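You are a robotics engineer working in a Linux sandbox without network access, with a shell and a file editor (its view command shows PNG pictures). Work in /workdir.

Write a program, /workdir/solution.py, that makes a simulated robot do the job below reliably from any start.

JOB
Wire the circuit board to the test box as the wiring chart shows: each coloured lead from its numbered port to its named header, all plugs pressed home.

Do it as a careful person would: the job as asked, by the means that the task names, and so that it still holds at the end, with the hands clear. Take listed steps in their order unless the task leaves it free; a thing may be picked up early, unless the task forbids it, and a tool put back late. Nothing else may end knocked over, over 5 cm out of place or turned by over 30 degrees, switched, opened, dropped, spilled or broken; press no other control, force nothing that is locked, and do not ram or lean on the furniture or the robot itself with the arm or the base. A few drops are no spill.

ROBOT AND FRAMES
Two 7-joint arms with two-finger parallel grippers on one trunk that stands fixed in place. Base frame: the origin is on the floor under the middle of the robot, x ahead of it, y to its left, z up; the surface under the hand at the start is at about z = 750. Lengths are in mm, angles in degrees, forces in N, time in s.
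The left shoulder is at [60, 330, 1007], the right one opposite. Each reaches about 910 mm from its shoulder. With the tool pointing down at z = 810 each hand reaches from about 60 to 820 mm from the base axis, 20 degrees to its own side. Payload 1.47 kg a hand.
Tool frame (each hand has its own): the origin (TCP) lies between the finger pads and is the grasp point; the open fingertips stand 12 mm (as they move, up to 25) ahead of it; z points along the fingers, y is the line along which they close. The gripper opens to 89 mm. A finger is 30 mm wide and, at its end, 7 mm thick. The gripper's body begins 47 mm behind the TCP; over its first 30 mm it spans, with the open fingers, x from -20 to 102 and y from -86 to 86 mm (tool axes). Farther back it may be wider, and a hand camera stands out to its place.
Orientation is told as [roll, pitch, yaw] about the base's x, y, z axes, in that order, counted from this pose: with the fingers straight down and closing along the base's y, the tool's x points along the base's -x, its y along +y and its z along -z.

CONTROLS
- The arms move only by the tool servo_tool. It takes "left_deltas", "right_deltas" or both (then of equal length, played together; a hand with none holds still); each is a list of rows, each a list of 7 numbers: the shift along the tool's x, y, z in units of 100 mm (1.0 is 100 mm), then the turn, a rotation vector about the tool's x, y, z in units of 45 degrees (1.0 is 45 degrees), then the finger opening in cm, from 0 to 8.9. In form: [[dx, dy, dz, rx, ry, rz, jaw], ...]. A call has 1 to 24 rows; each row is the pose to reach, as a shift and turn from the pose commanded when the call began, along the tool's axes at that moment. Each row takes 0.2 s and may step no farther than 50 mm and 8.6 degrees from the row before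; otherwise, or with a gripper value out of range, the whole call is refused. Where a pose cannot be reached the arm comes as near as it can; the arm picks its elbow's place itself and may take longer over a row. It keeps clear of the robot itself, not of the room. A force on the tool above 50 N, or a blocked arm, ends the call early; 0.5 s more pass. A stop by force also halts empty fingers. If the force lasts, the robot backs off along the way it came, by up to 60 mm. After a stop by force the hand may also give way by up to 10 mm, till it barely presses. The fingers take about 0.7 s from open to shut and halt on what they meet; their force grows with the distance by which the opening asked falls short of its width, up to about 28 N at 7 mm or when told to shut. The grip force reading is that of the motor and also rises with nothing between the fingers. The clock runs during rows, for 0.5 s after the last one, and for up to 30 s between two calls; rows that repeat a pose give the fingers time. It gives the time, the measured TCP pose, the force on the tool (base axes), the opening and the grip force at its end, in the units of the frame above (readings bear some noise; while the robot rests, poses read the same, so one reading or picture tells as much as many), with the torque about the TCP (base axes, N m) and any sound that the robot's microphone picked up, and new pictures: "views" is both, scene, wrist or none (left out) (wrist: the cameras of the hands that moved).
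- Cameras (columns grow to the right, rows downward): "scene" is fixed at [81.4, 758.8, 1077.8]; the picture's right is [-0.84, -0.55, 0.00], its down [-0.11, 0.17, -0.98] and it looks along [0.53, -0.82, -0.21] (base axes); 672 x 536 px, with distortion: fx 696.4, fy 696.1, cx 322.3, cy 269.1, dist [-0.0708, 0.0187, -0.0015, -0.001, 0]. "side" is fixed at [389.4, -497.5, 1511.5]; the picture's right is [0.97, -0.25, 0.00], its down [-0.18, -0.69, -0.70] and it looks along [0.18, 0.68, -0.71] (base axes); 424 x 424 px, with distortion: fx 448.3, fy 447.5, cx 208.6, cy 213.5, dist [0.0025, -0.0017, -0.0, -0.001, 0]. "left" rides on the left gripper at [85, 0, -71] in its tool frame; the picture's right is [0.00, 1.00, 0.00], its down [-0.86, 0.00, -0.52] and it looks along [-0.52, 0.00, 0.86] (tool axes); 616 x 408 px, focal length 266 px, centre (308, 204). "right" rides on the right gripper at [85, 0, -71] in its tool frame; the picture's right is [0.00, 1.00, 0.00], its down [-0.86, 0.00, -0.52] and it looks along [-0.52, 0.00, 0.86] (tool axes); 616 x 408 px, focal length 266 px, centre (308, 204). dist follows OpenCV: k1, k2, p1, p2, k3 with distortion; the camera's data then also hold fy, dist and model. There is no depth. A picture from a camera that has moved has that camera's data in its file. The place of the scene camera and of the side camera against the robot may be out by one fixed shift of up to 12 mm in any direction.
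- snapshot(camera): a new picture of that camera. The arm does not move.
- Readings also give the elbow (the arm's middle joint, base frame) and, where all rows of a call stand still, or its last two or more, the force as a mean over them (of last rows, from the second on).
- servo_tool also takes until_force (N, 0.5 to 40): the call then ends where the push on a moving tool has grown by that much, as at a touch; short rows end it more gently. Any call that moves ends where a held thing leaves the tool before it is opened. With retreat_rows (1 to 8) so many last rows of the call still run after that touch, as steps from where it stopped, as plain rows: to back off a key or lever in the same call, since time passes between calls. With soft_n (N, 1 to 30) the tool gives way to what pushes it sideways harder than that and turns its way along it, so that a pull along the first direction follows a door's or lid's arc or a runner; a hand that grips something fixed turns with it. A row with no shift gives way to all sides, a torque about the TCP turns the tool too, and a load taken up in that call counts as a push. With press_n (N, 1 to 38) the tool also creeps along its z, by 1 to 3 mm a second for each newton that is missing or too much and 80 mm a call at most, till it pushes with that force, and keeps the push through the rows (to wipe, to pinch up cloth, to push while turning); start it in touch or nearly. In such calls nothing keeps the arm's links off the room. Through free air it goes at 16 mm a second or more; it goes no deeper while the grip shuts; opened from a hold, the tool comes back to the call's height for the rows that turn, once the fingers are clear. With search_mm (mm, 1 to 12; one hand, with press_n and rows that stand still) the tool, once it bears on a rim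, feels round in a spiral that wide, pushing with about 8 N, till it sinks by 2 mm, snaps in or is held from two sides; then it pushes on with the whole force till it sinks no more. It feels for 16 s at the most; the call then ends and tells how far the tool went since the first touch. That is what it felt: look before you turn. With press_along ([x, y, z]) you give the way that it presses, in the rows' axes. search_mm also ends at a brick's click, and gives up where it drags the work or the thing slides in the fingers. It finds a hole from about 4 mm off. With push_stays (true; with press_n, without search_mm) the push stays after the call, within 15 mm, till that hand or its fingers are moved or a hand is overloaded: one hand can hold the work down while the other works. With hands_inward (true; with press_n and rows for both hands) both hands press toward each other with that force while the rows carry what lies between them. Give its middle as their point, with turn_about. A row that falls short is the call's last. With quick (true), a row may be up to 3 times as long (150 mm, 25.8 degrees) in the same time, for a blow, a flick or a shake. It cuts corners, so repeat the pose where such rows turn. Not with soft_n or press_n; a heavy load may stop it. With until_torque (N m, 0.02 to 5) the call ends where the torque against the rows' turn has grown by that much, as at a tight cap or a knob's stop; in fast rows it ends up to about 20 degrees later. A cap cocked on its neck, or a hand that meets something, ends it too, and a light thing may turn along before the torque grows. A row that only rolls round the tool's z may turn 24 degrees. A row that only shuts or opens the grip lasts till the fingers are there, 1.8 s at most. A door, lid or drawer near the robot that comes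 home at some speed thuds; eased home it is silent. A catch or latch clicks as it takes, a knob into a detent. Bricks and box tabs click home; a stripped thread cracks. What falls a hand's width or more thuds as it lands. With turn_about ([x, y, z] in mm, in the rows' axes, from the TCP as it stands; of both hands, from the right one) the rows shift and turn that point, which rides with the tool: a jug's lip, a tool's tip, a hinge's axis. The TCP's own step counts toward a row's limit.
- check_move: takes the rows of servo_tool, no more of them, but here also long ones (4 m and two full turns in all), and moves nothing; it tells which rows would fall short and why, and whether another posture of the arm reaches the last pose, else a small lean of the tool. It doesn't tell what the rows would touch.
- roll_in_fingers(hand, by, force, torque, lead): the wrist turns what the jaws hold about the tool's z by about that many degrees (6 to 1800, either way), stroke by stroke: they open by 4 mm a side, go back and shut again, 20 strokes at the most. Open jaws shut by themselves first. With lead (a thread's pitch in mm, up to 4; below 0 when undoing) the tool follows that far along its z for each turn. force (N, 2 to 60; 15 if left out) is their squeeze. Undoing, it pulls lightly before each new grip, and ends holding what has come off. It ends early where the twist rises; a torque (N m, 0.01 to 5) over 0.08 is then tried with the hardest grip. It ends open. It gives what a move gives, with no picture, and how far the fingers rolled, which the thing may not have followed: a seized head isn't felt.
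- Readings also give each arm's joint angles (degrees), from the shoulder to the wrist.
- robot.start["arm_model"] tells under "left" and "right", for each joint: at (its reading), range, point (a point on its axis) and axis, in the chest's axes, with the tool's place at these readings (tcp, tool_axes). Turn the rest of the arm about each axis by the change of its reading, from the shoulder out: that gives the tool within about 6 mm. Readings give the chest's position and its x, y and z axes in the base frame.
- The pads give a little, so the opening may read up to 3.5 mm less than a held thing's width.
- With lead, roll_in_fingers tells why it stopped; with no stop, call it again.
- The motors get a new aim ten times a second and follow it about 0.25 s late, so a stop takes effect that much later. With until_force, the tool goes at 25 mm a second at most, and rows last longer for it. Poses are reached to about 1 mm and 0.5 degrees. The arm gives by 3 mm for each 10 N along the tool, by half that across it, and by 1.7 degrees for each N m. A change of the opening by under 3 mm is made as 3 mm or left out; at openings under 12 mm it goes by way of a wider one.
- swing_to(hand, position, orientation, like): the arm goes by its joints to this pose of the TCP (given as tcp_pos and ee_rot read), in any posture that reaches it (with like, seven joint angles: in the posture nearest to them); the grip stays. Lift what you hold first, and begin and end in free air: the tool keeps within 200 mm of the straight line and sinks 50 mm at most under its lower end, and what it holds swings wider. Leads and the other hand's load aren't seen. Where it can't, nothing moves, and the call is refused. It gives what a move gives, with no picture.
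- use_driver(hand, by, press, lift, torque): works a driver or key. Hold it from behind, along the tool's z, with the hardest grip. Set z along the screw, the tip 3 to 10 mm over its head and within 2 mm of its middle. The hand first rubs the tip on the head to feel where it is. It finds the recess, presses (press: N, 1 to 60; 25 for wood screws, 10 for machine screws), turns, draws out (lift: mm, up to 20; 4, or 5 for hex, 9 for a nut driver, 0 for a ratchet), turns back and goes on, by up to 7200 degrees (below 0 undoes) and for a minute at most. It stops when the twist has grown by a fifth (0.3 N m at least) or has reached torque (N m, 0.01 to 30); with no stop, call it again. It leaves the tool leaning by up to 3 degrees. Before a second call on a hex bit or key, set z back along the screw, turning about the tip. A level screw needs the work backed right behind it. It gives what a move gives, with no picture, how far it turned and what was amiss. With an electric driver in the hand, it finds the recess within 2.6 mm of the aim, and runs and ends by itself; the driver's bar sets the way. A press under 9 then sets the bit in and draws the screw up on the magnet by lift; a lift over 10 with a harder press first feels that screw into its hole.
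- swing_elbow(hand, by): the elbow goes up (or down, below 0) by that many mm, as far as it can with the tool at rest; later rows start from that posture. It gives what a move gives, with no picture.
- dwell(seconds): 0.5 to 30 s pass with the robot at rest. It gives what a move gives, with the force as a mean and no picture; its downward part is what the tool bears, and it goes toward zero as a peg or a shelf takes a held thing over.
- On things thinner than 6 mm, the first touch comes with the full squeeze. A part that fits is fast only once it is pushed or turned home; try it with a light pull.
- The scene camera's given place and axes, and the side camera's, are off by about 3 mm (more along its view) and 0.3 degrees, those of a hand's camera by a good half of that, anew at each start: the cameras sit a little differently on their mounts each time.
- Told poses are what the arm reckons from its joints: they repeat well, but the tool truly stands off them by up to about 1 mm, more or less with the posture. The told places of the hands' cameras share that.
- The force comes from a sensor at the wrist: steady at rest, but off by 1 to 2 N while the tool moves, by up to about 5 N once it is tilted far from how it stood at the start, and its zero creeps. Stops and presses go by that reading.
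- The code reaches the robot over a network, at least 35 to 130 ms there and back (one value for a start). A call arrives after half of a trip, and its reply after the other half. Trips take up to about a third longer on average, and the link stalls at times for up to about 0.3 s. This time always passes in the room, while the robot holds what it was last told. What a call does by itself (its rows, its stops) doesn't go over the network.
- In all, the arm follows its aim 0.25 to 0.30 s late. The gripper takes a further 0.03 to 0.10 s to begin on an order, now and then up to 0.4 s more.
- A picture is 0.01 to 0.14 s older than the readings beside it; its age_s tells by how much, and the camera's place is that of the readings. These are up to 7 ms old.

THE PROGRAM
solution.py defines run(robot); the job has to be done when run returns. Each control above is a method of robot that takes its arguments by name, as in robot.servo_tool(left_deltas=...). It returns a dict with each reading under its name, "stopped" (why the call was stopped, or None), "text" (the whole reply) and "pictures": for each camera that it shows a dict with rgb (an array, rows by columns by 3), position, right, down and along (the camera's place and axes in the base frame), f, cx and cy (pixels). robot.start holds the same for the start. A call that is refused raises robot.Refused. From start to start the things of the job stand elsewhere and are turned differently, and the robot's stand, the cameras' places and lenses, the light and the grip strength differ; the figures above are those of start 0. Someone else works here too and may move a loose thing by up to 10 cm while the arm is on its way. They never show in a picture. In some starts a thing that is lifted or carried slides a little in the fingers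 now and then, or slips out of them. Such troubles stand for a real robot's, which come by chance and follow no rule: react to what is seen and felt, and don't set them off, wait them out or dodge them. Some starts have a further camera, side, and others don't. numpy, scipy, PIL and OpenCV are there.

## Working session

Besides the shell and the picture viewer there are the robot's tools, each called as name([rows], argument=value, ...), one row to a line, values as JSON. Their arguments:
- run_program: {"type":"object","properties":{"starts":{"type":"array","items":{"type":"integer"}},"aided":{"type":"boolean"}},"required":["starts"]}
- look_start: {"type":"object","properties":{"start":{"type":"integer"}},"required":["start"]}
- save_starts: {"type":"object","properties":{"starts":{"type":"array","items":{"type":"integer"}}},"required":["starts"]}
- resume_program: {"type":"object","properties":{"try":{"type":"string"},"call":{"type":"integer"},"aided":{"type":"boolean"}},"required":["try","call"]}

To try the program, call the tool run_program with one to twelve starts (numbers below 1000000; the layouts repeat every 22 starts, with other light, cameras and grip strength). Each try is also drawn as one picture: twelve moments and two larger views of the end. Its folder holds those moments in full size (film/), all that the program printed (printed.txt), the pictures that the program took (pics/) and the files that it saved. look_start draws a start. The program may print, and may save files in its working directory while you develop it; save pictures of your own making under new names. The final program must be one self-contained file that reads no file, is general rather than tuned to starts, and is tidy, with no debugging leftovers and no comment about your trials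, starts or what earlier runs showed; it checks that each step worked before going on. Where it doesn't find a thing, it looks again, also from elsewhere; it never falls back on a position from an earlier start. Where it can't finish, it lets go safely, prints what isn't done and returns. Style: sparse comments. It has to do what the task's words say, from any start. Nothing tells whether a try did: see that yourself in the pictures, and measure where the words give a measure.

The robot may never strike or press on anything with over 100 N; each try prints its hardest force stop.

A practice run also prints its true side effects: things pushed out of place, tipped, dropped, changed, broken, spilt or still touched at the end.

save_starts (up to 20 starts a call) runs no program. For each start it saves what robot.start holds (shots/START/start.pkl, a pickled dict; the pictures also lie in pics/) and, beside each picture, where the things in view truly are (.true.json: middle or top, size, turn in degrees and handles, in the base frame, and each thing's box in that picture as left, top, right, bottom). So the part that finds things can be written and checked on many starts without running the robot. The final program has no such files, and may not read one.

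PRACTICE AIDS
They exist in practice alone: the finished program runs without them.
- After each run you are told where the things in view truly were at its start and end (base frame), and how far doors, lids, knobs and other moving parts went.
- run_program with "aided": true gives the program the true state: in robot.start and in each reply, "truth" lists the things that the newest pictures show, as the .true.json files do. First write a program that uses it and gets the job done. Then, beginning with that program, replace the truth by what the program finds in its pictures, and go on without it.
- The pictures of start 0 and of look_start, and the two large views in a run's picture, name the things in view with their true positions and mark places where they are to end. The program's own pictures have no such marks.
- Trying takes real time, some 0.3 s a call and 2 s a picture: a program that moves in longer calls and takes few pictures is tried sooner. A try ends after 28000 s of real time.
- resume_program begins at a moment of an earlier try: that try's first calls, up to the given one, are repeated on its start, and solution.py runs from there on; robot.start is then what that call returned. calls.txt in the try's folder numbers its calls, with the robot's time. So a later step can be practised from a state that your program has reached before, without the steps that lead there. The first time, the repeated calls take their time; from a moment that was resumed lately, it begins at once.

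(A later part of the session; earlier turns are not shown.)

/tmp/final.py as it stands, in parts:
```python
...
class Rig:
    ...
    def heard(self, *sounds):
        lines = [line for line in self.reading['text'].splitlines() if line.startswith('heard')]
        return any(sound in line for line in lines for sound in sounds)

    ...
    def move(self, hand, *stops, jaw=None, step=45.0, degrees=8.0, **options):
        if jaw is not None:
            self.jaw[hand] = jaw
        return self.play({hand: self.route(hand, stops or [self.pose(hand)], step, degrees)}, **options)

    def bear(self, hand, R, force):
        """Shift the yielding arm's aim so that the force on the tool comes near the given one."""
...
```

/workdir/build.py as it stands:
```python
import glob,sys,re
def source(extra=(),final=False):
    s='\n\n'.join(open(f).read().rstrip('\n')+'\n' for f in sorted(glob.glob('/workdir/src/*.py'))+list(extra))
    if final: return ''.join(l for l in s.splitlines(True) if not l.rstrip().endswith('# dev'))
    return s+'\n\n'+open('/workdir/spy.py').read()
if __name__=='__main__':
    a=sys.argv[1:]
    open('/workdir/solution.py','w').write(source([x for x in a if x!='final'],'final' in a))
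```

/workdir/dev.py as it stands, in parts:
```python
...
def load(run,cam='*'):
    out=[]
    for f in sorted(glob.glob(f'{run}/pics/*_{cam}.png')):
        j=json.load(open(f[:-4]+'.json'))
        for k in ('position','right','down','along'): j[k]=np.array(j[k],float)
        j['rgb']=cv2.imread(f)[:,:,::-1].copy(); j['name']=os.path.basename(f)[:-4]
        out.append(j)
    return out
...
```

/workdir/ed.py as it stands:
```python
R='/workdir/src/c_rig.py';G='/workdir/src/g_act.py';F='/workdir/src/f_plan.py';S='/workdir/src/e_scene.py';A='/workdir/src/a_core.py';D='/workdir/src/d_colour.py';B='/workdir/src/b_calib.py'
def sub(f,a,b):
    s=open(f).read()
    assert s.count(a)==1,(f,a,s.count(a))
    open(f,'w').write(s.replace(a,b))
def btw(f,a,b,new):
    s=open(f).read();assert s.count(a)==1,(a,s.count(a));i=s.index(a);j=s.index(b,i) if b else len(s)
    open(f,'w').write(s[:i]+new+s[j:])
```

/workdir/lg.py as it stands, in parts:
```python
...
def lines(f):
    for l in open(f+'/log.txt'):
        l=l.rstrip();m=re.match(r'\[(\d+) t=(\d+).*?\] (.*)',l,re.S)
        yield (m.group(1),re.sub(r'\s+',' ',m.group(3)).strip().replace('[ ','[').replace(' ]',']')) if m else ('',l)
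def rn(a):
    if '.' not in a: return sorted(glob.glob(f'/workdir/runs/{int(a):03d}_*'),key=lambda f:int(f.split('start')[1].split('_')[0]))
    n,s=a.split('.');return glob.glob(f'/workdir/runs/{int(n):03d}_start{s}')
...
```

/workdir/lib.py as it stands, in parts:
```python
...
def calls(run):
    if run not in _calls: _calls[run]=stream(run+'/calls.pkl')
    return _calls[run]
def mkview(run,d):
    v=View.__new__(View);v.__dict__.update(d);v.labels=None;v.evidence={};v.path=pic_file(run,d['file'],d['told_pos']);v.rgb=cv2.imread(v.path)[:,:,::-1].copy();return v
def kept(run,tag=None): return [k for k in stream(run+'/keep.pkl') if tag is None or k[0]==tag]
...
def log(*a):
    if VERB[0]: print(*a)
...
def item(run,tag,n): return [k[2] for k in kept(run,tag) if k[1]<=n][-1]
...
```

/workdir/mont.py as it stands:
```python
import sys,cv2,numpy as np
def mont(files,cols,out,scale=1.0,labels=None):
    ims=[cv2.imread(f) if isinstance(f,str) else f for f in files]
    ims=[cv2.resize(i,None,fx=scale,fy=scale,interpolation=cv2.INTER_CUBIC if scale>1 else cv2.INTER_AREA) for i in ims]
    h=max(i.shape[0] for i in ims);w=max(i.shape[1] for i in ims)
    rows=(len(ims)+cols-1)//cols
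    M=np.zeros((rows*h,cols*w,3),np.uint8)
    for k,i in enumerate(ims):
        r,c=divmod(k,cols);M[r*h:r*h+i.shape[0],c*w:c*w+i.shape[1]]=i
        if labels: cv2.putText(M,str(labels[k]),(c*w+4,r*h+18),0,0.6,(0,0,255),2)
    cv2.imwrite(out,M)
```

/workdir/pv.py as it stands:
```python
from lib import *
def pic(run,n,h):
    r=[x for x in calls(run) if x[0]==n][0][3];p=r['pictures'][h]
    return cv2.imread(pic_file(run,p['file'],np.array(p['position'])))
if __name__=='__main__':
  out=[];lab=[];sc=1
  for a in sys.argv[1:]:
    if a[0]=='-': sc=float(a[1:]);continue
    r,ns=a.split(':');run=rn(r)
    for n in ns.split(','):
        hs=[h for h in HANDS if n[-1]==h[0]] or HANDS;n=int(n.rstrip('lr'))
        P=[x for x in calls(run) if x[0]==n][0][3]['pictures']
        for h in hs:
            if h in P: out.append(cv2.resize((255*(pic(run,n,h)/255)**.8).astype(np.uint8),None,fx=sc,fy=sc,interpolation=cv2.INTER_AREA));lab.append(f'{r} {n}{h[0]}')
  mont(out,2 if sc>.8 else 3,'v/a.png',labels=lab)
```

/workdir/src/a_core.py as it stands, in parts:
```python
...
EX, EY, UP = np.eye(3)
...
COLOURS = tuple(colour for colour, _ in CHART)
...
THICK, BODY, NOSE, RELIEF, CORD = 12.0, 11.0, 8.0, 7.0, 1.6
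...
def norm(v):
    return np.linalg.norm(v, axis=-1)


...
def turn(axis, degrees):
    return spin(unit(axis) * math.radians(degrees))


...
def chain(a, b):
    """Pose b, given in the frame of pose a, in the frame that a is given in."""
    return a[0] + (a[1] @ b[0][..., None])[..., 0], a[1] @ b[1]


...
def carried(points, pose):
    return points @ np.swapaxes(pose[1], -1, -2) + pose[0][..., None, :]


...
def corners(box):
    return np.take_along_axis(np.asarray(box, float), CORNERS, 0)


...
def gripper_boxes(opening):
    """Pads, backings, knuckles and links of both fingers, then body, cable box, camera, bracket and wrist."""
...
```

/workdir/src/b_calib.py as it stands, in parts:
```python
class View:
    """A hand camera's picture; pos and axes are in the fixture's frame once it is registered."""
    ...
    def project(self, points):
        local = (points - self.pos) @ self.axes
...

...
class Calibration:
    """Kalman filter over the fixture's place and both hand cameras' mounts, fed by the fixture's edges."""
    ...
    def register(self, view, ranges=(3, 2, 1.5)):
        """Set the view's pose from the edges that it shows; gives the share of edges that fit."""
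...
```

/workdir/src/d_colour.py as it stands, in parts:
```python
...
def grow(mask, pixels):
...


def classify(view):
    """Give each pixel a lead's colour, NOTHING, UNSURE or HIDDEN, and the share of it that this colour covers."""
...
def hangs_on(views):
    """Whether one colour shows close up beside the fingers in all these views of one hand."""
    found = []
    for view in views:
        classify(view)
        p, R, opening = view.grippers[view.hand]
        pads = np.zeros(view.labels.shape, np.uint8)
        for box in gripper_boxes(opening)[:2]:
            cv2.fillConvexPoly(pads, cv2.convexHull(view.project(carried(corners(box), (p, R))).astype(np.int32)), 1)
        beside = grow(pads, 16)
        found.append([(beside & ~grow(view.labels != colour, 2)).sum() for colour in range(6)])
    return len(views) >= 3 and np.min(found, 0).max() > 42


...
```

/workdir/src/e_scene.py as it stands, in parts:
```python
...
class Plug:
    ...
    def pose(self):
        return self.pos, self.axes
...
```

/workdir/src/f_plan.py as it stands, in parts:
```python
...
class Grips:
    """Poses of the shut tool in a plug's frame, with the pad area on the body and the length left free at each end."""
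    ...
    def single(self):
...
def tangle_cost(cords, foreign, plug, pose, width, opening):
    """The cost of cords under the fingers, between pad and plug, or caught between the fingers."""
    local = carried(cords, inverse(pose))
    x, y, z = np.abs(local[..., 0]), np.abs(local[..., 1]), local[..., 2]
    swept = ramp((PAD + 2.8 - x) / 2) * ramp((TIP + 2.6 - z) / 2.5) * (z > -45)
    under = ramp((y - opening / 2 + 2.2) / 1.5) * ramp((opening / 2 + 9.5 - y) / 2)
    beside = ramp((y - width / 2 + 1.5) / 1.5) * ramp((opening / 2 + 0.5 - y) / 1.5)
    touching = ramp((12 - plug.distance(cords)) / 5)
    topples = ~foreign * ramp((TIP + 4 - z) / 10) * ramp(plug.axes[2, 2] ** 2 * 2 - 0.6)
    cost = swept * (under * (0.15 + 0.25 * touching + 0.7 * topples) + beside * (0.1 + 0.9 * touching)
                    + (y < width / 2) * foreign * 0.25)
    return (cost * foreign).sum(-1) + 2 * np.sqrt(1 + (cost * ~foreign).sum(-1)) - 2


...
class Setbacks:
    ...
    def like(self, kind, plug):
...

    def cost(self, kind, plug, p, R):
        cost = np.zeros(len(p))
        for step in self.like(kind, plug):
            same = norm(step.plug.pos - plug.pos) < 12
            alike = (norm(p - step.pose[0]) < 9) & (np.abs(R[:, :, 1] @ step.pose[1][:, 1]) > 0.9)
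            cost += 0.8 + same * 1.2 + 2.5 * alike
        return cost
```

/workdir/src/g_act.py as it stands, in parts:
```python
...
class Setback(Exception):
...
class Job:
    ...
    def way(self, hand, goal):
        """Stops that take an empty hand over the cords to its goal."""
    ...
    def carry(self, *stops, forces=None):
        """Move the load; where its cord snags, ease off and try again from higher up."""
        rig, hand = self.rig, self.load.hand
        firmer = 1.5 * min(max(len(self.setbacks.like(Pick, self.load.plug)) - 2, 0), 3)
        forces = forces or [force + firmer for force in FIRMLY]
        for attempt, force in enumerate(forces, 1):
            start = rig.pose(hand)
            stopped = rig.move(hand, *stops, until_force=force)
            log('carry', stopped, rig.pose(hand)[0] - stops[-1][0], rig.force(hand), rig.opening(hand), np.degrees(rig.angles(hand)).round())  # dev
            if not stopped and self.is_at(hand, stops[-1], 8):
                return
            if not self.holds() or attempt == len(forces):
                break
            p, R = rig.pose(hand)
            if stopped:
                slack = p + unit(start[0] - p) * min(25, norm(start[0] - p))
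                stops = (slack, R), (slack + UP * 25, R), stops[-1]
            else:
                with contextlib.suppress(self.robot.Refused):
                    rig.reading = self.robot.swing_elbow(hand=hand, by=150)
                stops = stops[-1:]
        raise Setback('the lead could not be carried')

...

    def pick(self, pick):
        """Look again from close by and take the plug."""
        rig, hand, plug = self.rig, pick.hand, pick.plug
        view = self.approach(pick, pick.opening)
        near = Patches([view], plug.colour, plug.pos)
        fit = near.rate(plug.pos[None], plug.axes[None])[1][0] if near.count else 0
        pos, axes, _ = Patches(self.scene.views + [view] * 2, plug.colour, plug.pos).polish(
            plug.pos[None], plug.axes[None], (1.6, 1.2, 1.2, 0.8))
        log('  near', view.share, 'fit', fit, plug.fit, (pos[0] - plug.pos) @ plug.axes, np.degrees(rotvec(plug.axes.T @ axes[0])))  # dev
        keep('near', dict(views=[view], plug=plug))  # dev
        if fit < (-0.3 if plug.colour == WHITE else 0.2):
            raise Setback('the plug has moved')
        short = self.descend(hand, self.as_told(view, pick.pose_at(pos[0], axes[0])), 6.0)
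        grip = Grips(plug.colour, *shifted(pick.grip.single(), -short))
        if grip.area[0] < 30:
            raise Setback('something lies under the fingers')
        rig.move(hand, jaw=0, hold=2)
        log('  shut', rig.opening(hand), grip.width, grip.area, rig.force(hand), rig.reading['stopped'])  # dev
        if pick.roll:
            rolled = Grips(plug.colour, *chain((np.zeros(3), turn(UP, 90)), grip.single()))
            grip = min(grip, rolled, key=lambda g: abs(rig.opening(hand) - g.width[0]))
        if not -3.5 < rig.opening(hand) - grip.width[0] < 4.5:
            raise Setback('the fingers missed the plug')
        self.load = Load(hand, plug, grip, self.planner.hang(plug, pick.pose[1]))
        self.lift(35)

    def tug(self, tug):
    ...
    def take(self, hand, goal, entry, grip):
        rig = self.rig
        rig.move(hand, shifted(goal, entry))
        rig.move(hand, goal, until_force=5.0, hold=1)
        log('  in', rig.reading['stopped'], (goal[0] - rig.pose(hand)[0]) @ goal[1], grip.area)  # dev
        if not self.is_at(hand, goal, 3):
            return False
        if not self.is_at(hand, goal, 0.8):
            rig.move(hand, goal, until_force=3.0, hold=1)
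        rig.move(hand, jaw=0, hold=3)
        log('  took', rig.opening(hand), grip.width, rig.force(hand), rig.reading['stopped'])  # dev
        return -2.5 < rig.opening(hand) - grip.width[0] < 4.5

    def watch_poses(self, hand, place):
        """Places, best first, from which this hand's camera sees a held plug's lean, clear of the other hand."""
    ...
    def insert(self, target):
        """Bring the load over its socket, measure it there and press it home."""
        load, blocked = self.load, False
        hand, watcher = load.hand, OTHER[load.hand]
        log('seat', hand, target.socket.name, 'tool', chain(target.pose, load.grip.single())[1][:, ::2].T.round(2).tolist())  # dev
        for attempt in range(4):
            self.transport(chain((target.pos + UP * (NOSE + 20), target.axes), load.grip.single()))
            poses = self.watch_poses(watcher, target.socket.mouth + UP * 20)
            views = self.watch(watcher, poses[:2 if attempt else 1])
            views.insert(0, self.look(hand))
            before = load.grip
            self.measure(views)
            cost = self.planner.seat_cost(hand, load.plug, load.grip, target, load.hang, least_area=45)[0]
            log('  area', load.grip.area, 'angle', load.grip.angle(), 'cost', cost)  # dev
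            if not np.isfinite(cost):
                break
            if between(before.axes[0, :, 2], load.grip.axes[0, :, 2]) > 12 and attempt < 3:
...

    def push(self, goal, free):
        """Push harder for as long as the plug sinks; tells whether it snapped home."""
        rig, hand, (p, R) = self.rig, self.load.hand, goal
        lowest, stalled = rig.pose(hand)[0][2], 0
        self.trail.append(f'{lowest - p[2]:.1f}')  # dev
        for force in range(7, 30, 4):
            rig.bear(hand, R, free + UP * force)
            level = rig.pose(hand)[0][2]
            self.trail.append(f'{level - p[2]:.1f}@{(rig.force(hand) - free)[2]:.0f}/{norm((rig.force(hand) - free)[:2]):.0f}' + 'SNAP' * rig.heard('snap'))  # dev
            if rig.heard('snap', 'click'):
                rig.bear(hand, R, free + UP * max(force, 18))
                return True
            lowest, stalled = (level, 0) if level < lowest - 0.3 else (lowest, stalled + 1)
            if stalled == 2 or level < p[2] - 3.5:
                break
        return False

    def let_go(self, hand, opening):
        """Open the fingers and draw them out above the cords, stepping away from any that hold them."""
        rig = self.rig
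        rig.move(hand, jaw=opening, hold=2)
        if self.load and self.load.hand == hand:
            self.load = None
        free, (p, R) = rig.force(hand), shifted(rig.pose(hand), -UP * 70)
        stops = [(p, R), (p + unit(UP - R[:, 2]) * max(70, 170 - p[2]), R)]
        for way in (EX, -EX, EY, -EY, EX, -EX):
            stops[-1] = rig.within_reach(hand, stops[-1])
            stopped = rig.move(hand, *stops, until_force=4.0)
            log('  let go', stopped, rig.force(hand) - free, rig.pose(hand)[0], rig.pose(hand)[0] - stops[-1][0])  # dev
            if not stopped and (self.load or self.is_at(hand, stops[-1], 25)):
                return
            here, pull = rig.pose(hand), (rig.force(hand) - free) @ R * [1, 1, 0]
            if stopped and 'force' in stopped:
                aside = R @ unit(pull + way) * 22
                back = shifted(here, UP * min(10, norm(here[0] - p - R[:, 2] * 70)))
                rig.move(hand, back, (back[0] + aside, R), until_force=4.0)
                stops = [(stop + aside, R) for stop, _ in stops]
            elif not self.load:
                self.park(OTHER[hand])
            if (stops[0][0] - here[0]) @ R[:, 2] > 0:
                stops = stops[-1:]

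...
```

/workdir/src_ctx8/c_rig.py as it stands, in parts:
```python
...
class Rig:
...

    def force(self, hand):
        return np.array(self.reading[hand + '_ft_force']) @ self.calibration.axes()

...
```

```bash
cd /workdir && export OMP_NUM_THREADS=1 OPENBLAS_NUM_THREADS=1 && cat > t46.py <<'E'
from lib import *
import lg
from pv import pic
def masks(V):
    out=[]
    for view in V:
        classify(view)
        p,R,opening=view.grippers[view.hand]
        pads=np.zeros(view.labels.shape,np.uint8)
        for box in gripper_boxes(opening)[:2]:
            cv2.fillConvexPoly(pads,cv2.convexHull(view.project(carried(corners(box),(p,R))).astype(np.int32)),1)
        out.append([grow(pads,16)&~grow(view.labels!=c,2) for c in range(6)])
    return np.array(out)
def report(tag,V):
    M=masks(V);f=M.sum((2,3));c=f.min(0).argmax()
    same=[np.all([grow(m,g) for m in M[:,c]],0) for g in (4,10,20)]
    print(tag,len(V),COLOURS[c],f[:,c],[int(min((m&s).sum() for m in M[:,c])) for s in same],flush=True)
    return V[0].rgb[130:408,150:466,::-1].copy(),tag
ims=[]
for run in lg.rn('17')+lg.rn('19'):
    C={c[0]:c[3] for c in calls(run)};S=kept(run,'scene')
    for n,l in lg.lines(run):
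        if l.startswith('SHAKE'):
            n=int(n);h=l.split()[1];c=Calibration();c.state=min(S,key=lambda k:abs(k[1]-n))[2]['state'].copy();V=[]
            for k in range(n-4,n+1):
                if h in C[k]['pictures']:
                    v=View({**C[k]['pictures'][h],'rgb':pic(run,k,h)[...,::-1].copy()},h,C[k]);v.share=c.register(v)
                    if abs(v.pos[1])<290: V.append(v)
            ims.append(report(f'{run[-11:]} {n}{h[0]}',V[-4:]))
for f in glob.glob('v/hang*.pkl'):
    for s,n,h,F in pickle.load(open(f,'rb')):
        if F.min(0).max()>25:
            run=rn('15.'+s);V=[mkview(run,v) for v in item(run,'scene',n)['views'] if v['hand'][0]==h]
            ims.append(report(f'15.{s} {n}{h}',V))
mont([cv2.resize(i,None,fx=.65,fy=.65) for i,_ in ims],6,'v/a.png',labels=[t[-12:] for _,t in ims])
E
python t46.py
```

```text
017_start60 421l 4 white [260  60 252 220] [0, 0, 1]
017_start64 354l 4 yellow [162 162 162 164] [162, 162, 162]
017_start64 367l 4 yellow [135 138 149 153] [135, 135, 135]
017_start64 379l 4 yellow [135 155 134 150] [134, 134, 134]
017_start66 228l 4 green [718 788 699 689] [628, 689, 689]
017_start67 344r 4 red [ 83 115 296 165] [0, 0, 4]
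019_start76 298l 3 yellow [ 92  58 140] [0, 0, 7]
019_start76 312l 3 yellow [ 93 105 150] [0, 0, 11]
019_start76 326l 3 yellow [ 86  60 138] [0, 5, 12]
019_start76 387l 3 yellow [100  51 109] [0, 0, 3]
019_start76 401l 3 yellow [ 95  48 147] [0, 0, 1]
019_start76 415l 3 yellow [ 91  79 112] [0, 0, 4]
019_start77 6l 3 blue [158 165 106] [0, 0, 0]
019_start77 19l 3 blue [171 147 100] [0, 0, 0]
019_start77 33l 3 blue [172 154 105] [0, 0, 0]
019_start77 115l 3 blue [161 162 126] [0, 0, 0]
019_start77 129l 3 blue [155 148 116] [0, 0, 0]
019_start77 143l 3 blue [174 172 124] [0, 0, 0]
15.47 7l 4 green [ 76  35  96 113] [0, 0, 0]
15.47 91l 4 green [ 86  37 132 143] [0, 0, 0]
15.47 277l 4 red [409 514 587 126] [67, 67, 67]
15.47 294l 4 red [587 332 270 336] [215, 215, 217]
15.47 337l 4 red [517 393 436 581] [245, 359, 393]
15.47 353l 4 red [583 575 578 434] [320, 434, 434]
15.47 367l 4 red [682 416 571 702] [314, 415, 416]
15.47 378l 4 red [516 479 540 554] [426, 478, 479]
15.47 386l 4 red [524 491 673 582] [464, 489, 491]
15.47 413l 4 red [516 469 513 492] [300, 447, 461]
15.47 423l 4 red [505 383 474 456] [352, 379, 381]
15.47 433l 4 red [364 450 478 533] [299, 363, 363]
15.47 449l 4 red [505 346 496 515] [284, 346, 346]
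15.47 473l 4 red [482 464 475 499] [318, 464, 464]
15.47 523l 4 red [270 314  72 121] [39, 63, 72]
15.47 550l 4 red [196  85  92 334] [66, 82, 82]
15.47 560l 4 red [153 211  84 245] [57, 75, 84]
15.47 572l 4 red [ 85 121 248 150] [52, 83, 85]
15.47 588l 4 red [ 64  66 306 114] [47, 64, 64]
15.47 602l 4 red [ 74  85 261 104] [46, 55, 74]
15.47 615l 4 red [208 356  97  82] [44, 65, 71]
15.47 623l 4 red [122 176 376 161] [63, 100, 122]
15.47 637l 4 red [154 198 156 252] [70, 81, 119]
15.47 651l 4 red [ 58 131 339  94] [46, 48, 52]
15.47 668l 4 red [ 81  82 332 266] [71, 71, 78]
15.47 682l 4 red [ 57 106 104  79] [56, 57, 57]
15.47 699l 4 red [159 177 494 212] [100, 121, 121]
15.47 707l 4 red [ 95 188 141 102] [79, 89, 95]
15.47 724l 4 red [109 101 325 140] [52, 99, 101]
15.47 734l 4 red [ 61 186 442 154] [61, 61, 61]
15.47 751l 4 red [ 55  86 284  59] [39, 55, 55]
15.47 765l 4 red [265 119 214 170] [58, 72, 93]
15.47 783l 4 red [228 168 174 238] [87, 107, 149]
15.47 800l 4 red [128 231 187 114] [102, 114, 114]
15.47 825l 4 red [ 62 107 116 136] [62, 62, 62]
15.47 838l 4 red [ 71 147 184 185] [66, 71, 71]
15.47 848l 4 red [102  99 131 149] [80, 80, 80]
15.47 864l 4 red [206 196 479 157] [79, 109, 131]
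15.47 874l 4 red [207 178 102 342] [71, 100, 100]
15.47 890l 4 red [146 130 306 146] [0, 30, 105]
15.47 927l 4 red [ 87 130 271 217] [45, 78, 78]
15.47 942l 4 red [172 128 295 237] [125, 128, 128]
```

View /workdir/v/a.png

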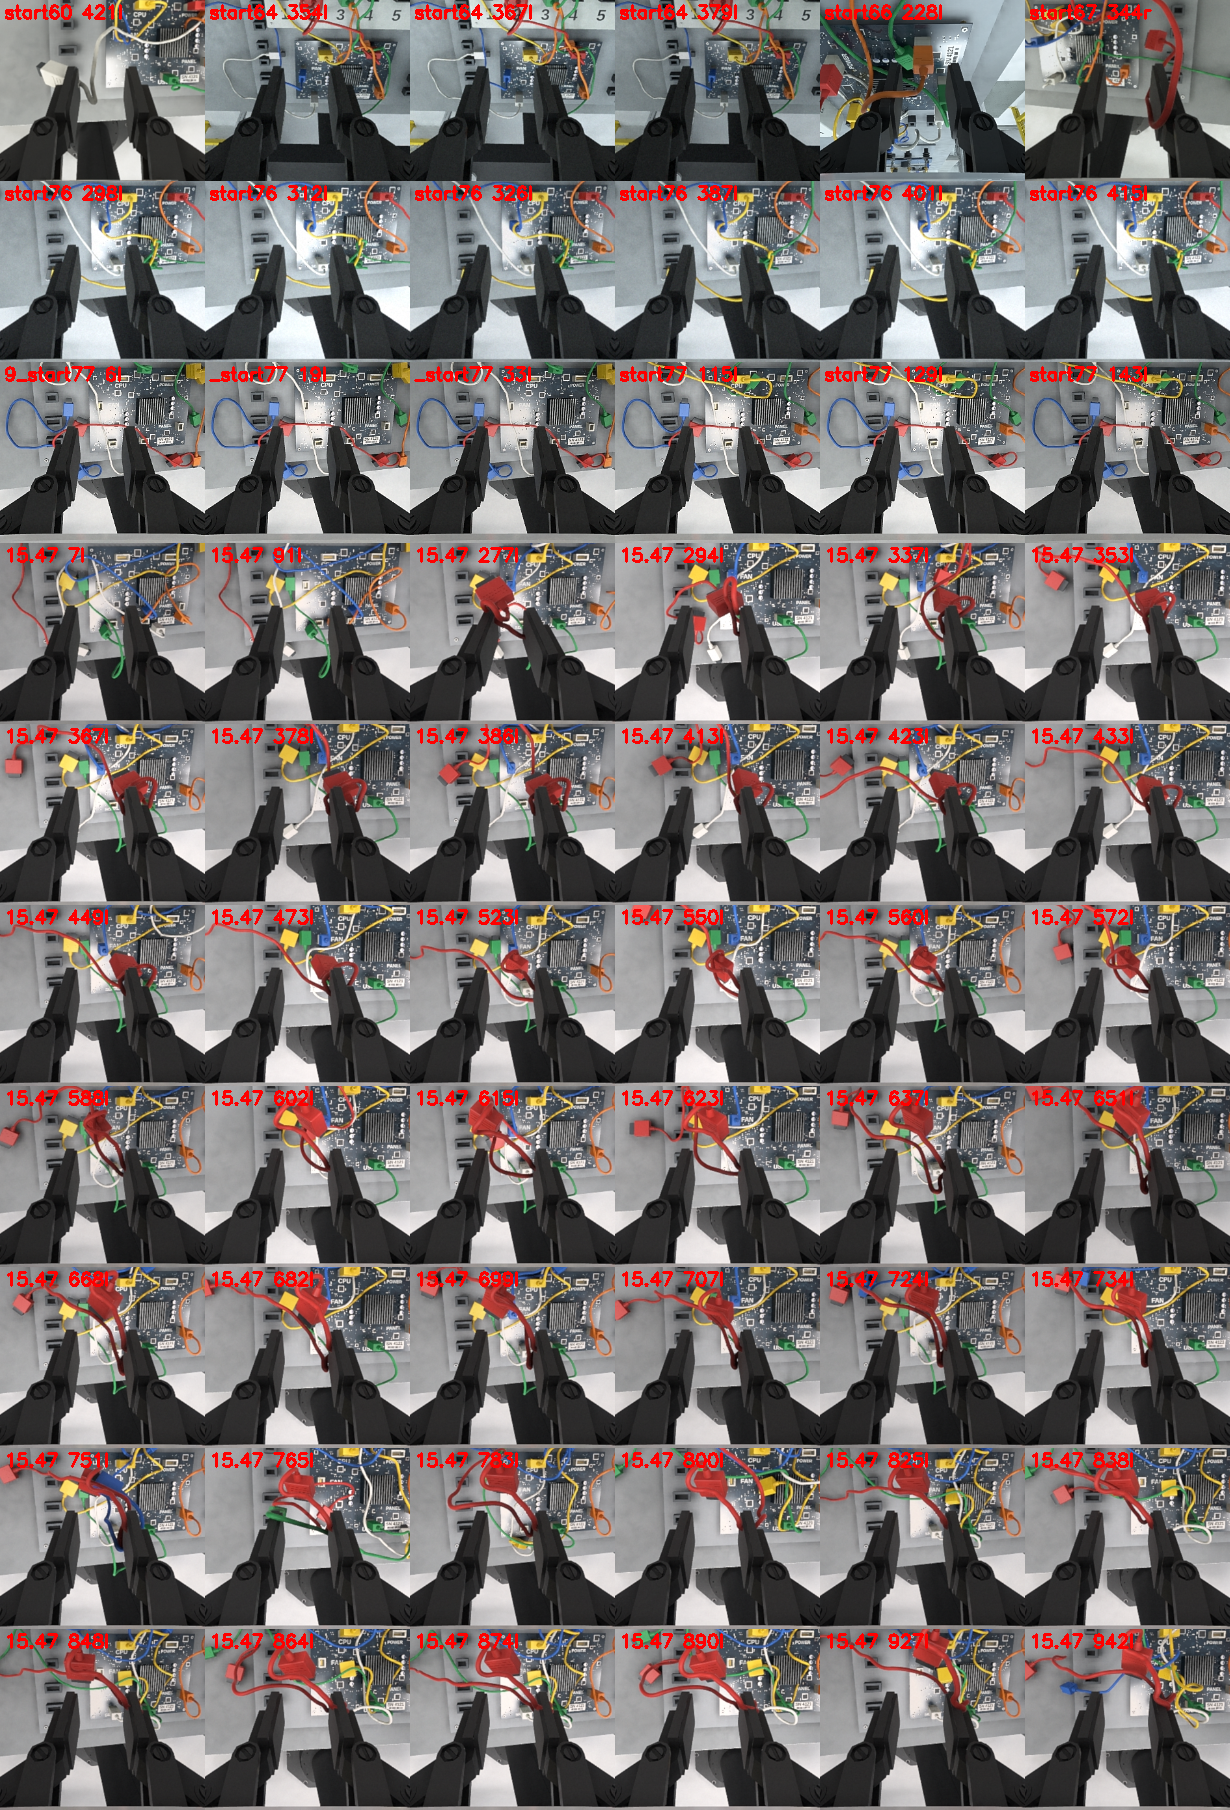

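```bash
cd /workdir && rm -rf src_ctx9 && cp -r src src_ctx9 && python - <<'E'
from ed import *
sub(D,"return len(views) >= 3 and np.min(found, 0).max() > 42","return len(views) >= 3 and np.min(found, 0).max() > (42 if len(views) > 3 else 150)")
sub(F,"""    return (cost * foreign).sum(-1) + 2 * np.sqrt(1 + (cost * ~foreign).sum(-1)) - 2
""","""    pinched = np.minimum((swept * beside * touching * ~foreign).sum(-1), 3)
    return (cost * foreign).sum(-1) + 2 * np.sqrt(1 + (cost * ~foreign).sum(-1)) - 2 + pinched
""")
sub(G,'''    def pick(self, pick):
''','''    def shut(self, hand, plug, width, resistance):
        """Close the fingers by stages; where a cord lies between pad and plug, the lead's first tries are given up."""
        rig, wary = self.rig, len(self.setbacks.like(Pick, plug)) < 4
        for gap in (5, 2):
            if rig.opening(hand) > width + gap + 2:
                rig.move(hand, jaw=width + gap, hold=1)
        log('  stage', rig.opening(hand) - width, rig.squeeze(hand), rig.force(hand))  # dev
        if not wary or rig.squeeze(hand) < resistance:
            rig.move(hand, jaw=0, hold=2)
        if wary and rig.opening(hand) > width + 1:
            raise Setback('something lies between pad and plug')

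    def pick(self, pick):
''')
sub(G,"""        rig.move(hand, jaw=0, hold=2)
        log('  shut', rig.opening(hand), grip.width, grip.area, rig.force(hand), rig.reading['stopped'])  # dev
        if pick.roll:
            rolled = Grips(plug.colour, *chain((np.zeros(3), turn(UP, 90)), grip.single()))
            grip = min(grip, rolled, key=lambda g: abs(rig.opening(hand) - g.width[0]))
""","""        if pick.roll:
            rig.move(hand, jaw=0, hold=2)
            rolled = Grips(plug.colour, *chain((np.zeros(3), turn(UP, 90)), grip.single()))
            grip = min(grip, rolled, key=lambda g: abs(rig.opening(hand) - g.width[0]))
        else:
            self.shut(hand, plug, grip.width[0], 1.0)
        log('  shut', rig.opening(hand), grip.width, grip.area, rig.force(hand), rig.reading['stopped'])  # dev
""")
sub(G,"""        rig.move(hand, jaw=0, hold=3)
        log('  took'""","""        self.shut(hand, self.load.plug, grip.width[0], 4.0)
        log('  took'""")
sub(R,'''    def force(self, hand):
''','''    def squeeze(self, hand):
        return self.reading[hand + '_gripper_force']

    def force(self, hand):
''')
btw(G,'    def push(self, goal, free):','    def let_go(','''    def push(self, goal, free):
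        """Push harder for as long as the plug sinks straight, lightly until its nose is in; tells whether it snaps."""
        rig, hand, (p, R) = self.rig, self.load.hand, goal
        start = rig.pose(hand)[0] - p
        lowest, stalled, force = start[2], 0, 3
        self.trail.append(f'{lowest:.1f}')  # dev
        while stalled < 2 and force < 27:
            force = min(force + 4, 27 if lowest < NOSE - 1.2 else 15)
            rig.bear(hand, R, free + UP * force)
            here = rig.pose(hand)[0] - p
            self.trail.append(f'{here[2]:.1f}@{(rig.force(hand) - free)[2]:.0f}/{norm((rig.force(hand) - free)[:2]):.0f}' + 'SNAP' * rig.heard('snap'))  # dev
            if rig.heard('snap', 'click'):
                rig.bear(hand, R, free + UP * max(force, 18))
                return True
            if here[2] < -3.5 or norm((here - start)[:2]) > 4:
                break
            lowest, stalled = (here[2], 0) if here[2] < lowest - 0.3 else (lowest, stalled + 1)
        return False

''')
E
python - <<'E'
import sys;sys.path.insert(0,'/workdir')
from lib import *
import lg
# grip force with nothing between the fingers, at rest
F=[]
for run in lg.rn('19'):
    C={c[0]:c for c in calls(run)}
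    for n,l in lg.lines(run):
        if l.startswith(('down','in ')):
            c=C[int(n)];h='left' if 'left_deltas' in c[2] else 'right';F.append((c[3][h+'_gripper_force'],c[3][h+'_gripper_width']-c[2][h+'_deltas'][-1][6]*10))
F=np.array(F);print(len(F),np.histogram(F[:,0],[-9,-.01,.05,.15,.25,.45,.75,1,2,99])[0],np.percentile(F[:,1],[0,1,50,99,100]))
E
cat runs/020_start69/log.txt
```

```text
512 [  0 217 237  36  10   6   2   0   4] [-1.5  -0.99 -0.1   0.69 24.  ]
[1 t=358 r=1 c=1] 17 None 17.3 0.0 [-0.2  0.  -0.3] 358.3
[2 t=359 r=3 c=1] 14 None 14.9 1.7 [ 0.3 -0.  -0.2] 359.3
[3 t=361 r=5 c=1] 0 None 12.5 26.8 [-0.2  0.1  1.1]
[3 t=361 r=5 c=1] end 122 MB
```

```bash
cd /workdir && cat > t47.py <<'E'
import re,sys,collections
from lg import lines,rn
import numpy as np
T=collections.defaultdict(lambda:collections.Counter())
for b in sys.argv[1:]:
  for run in rn(b):
    L=list(lines(run))
    for i,(n,l) in enumerate(L):
        if l.startswith('area') and L[i-1][1].startswith('held'):
            s=float(L[i-1][1].split('] ')[1].split()[0]);out=[]
            for k,x in L[i+1:]:
                if x.startswith(('STEP','held','SETBACK','way')): 
                    if 'slipped' in x: out.append('slipped')
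                    break
                if x.startswith('probe'): out.append('SNAP' if 'SNAP' in x else 'p')
            if not out: continue
            T[s][out[-1]]+=1
            if s>0.55 or s<-0.5 or out[-1]=='slipped': print(run[-11:],n,s,' '.join(out))
for s in sorted(T): print(s,dict(T[s]))
E
python t47.py 11 15 17 19
```

```text
015_start47 254 0.8 p slipped
015_start48 282 0.7 p slipped
015_start51 58 0.8 p slipped
015_start52 469 0.1 p slipped
015_start53 311 1.3 p p p p p
015_start54 458 0.8 p slipped
017_start57 598 4.1 p p p p p p p
017_start60 653 1.2 p p
017_start60 670 0.8 SNAP
019_start69 113 0.7 p slipped
019_start71 212 0.6 p p p p SNAP
019_start76 521 0.8 p p p p SNAP
-0.5 {'p': 2}
-0.2 {'p': 3}
-0.1 {'SNAP': 76, 'p': 7}
0.0 {'p': 49, 'SNAP': 241}
0.1 {'p': 24, 'SNAP': 94, 'slipped': 1}
0.2 {'SNAP': 29, 'p': 2}
0.3 {'p': 4, 'SNAP': 18}
0.4 {'p': 4, 'SNAP': 17}
0.5 {'p': 3, 'SNAP': 13}
0.6 {'SNAP': 1}
0.7 {'slipped': 2}
0.8 {'slipped': 3, 'SNAP': 2}
1.2 {'p': 1}
1.3 {'p': 1}
4.1 {'p': 1}
```

```bash
cd /workdir && python - <<'E'
from ed import *
btw(G,'    def shut(self, hand, plug, width, resistance):','    def pick(self, pick):','''    def ease_shut(self, hand, width):
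        """Bring the pads near a plug by stages; tells whether they meet nothing on the way."""
        for gap in (5, 2):
            if self.rig.opening(hand) > width + gap + 2:
                self.rig.move(hand, jaw=width + gap, hold=1)
        log('  stage', self.rig.opening(hand) - width, self.rig.squeeze(hand), self.rig.force(hand))  # dev
        return self.rig.squeeze(hand) < 1.0

''')
sub(G,"""        if pick.roll:
            rig.move(hand, jaw=0, hold=2)
            rolled""","""        if not pick.roll and not self.ease_shut(hand, grip.width[0]) and self.setbacks.tries(plug) < 5:
            raise Setback('something lies between pad and plug')
        rig.move(hand, jaw=0, hold=2)
        log('  shut', rig.opening(hand), grip.width, grip.area, rig.force(hand), rig.reading['stopped'])  # dev
        if pick.roll:
            rolled""")
sub(G,"""        else:
            self.shut(hand, plug, grip.width[0], 1.0)
        log('  shut', rig.opening(hand), grip.width, grip.area, rig.force(hand), rig.reading['stopped'])  # dev
""","")
sub(G,"""        self.shut(hand, self.load.plug, grip.width[0], 4.0)
""","""        self.ease_shut(hand, grip.width[0])
        rig.move(hand, jaw=0, hold=3)
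""")
sub(G,"firmer = 1.5 * min(max(len(self.setbacks.like(Pick, self.load.plug)) - 2, 0), 3)","firmer = 1.5 * min(max(self.setbacks.tries(self.load.plug) - 2, 0), 3)")
sub(G,"""            poses = self.watch_poses(watcher, target.socket.mouth + UP * 20)
""","""            if self.rig.opening(hand) > load.grip.width[0] + 0.65 and self.setbacks.tries(load.plug) < 8:
                raise Setback('the plug does not lie flat between the pads')
            poses = self.watch_poses(watcher, target.socket.mouth + UP * 20)
""")
sub(F,"""    def cost(self, kind, plug, p, R):
""","""    def tries(self, plug):
        return len(self.like(Pick, plug))

    def cost(self, kind, plug, p, R):
""")
E
diff -r src_ctx9 src; cat sm.py | head -40; grep -n "MAX_STEPS" -r src spy.py
```

```text
diff -r src_ctx9/c_rig.py src/c_rig.py
60a61,63
>     def squeeze(self, hand):
>         return self.reading[hand + '_gripper_force']
> 
diff -r src_ctx9/d_colour.py src/d_colour.py
124c124
<     return len(views) >= 3 and np.min(found, 0).max() > 42
---
>     return len(views) >= 3 and np.min(found, 0).max() > (42 if len(views) > 3 else 150)
diff -r src_ctx9/f_plan.py src/f_plan.py
114c114,115
<     return (cost * foreign).sum(-1) + 2 * np.sqrt(1 + (cost * ~foreign).sum(-1)) - 2
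---
>     pinched = np.minimum((swept * beside * touching * ~foreign).sum(-1), 3)
>     return (cost * foreign).sum(-1) + 2 * np.sqrt(1 + (cost * ~foreign).sum(-1)) - 2 + pinched
634a636,638
> 
>     def tries(self, plug):
>         return len(self.like(Pick, plug))
diff -r src_ctx9/g_act.py src/g_act.py
153c153
<         firmer = 1.5 * min(max(len(self.setbacks.like(Pick, self.load.plug)) - 2, 0), 3)
---
>         firmer = 1.5 * min(max(self.setbacks.tries(self.load.plug) - 2, 0), 3)
221a222,229
>     def ease_shut(self, hand, width):
>         """Bring the pads near a plug by stages; tells whether they meet nothing on the way."""
>         for gap in (5, 2):
>             if self.rig.opening(hand) > width + gap + 2:
>                 self.rig.move(hand, jaw=width + gap, hold=1)
>         log('  stage', self.rig.opening(hand) - width, self.rig.squeeze(hand), self.rig.force(hand))  # dev
>         return self.rig.squeeze(hand) < 1.0
> 
237a246,247
>         if not pick.roll and not self.ease_shut(hand, grip.width[0]) and self.setbacks.tries(plug) < 5:
>             raise Setback('something lies between pad and plug')
351a362
>         self.ease_shut(hand, grip.width[0])
397a409,410
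>             if self.rig.opening(hand) > load.grip.width[0] + 0.65 and self.setbacks.tries(load.plug) < 8:
>                 raise Setback('the plug does not lie flat between the pads')
468c481
<         """Push harder for as long as the plug sinks; tells whether it snapped home."""
---
>         """Push harder for as long as the plug sinks straight, lightly until its nose is in; tells whether it snaps."""
470,472c483,487
<         lowest, stalled = rig.pose(hand)[0][2], 0
<         self.trail.append(f'{lowest - p[2]:.1f}')  # dev
<         for force in range(7, 30, 4):
---
>         start = rig.pose(hand)[0] - p
>         lowest, stalled, force = start[2], 0, 3
>         self.trail.append(f'{lowest:.1f}')  # dev
>         while stalled < 2 and force < 27:
>             force = min(force + 4, 27 if lowest < NOSE - 1.2 else 15)
474,475c489,490
<             level = rig.pose(hand)[0][2]
<             self.trail.append(f'{level - p[2]:.1f}@{(rig.force(hand) - free)[2]:.0f}/{norm((rig.force(hand) - free)[:2]):.0f}' + 'SNAP' * rig.heard('snap'))  # dev
---
>             here = rig.pose(hand)[0] - p
>             self.trail.append(f'{here[2]:.1f}@{(rig.force(hand) - free)[2]:.0f}/{norm((rig.force(hand) - free)[:2]):.0f}' + 'SNAP' * rig.heard('snap'))  # dev
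479,480c494
<             lowest, stalled = (level, 0) if level < lowest - 0.3 else (lowest, stalled + 1)
<             if stalled == 2 or level < p[2] - 3.5:
---
>             if here[2] < -3.5 or norm((here - start)[:2]) > 4:
481a496
>             lowest, stalled = (here[2], 0) if here[2] < lowest - 0.3 else (lowest, stalled + 1)
import sys,re
from lg import *
for a in sys.argv[1:]:
  for f in rn(a):
    out=[];print('==',os.path.basename(f))
    for n,b in lines(f):
        if b.startswith('survey'): 
            m=re.match(r'survey \[(.*?)\] (\d+)',b);c=m.group(1).split(', ');miss=''.join('brgwyo'[i].upper() for i in range(6) if c[i]!='2')
            out.append(f' |{m.group(2)}{miss}')
        elif b.startswith('STEP'):
            w=b.split()
            if w[2]=='None': out.append(' none');continue
            if w[4]=='FIRM': out.append(f' {n}:F{w[5]}');continue
            if w[4]=='TUG': out.append(f' {n}:T{w[5][0]}{float(w[2]):.0f}')
            else: out.append(f" {n}:{w[4][0]}{float(w[2]):.0f}"+{'direct':'d','pass':'pp' if 'twice' in b else 'p','shift':'s'}[w[8]])
        elif b.startswith('SETBACK'):
            k=[v for t,v in (('missed the cord','mc'),('carried','carry'),('not seated','ns'),('moved','mv'),('slipped','slip'),('missed the plug','mp'),('get there','far'),('under','und'),('cannot take','notake'),('meet','meet')) if t in b]
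            out.append('!'+(k[0] if k else b[:30]))
        elif b.startswith('spread'): out.append('^')
        elif b.startswith('SHAKE'): out.append(' SHAKE')
        elif b.startswith('Traceback') or 'Error' in b: out.append(' EXC')
        elif 'HEARD' in b: out.append('('+b.split()[-1].lower()+')')
    print(''.join(out))
src/g_act.py:10:MAX_STEPS = 60
src/g_act.py:583:        for count in range(MAX_STEPS):
```

```bash
cd /workdir && sed -i "s/('meet','meet'))/('meet','meet'),('between pad','pinch'),('lie flat','flat'))/" sm.py && python build.py && python -m py_compile solution.py && awk 'length>120 && !/# dev$/' src/*.py
```

```text
(no output)
```

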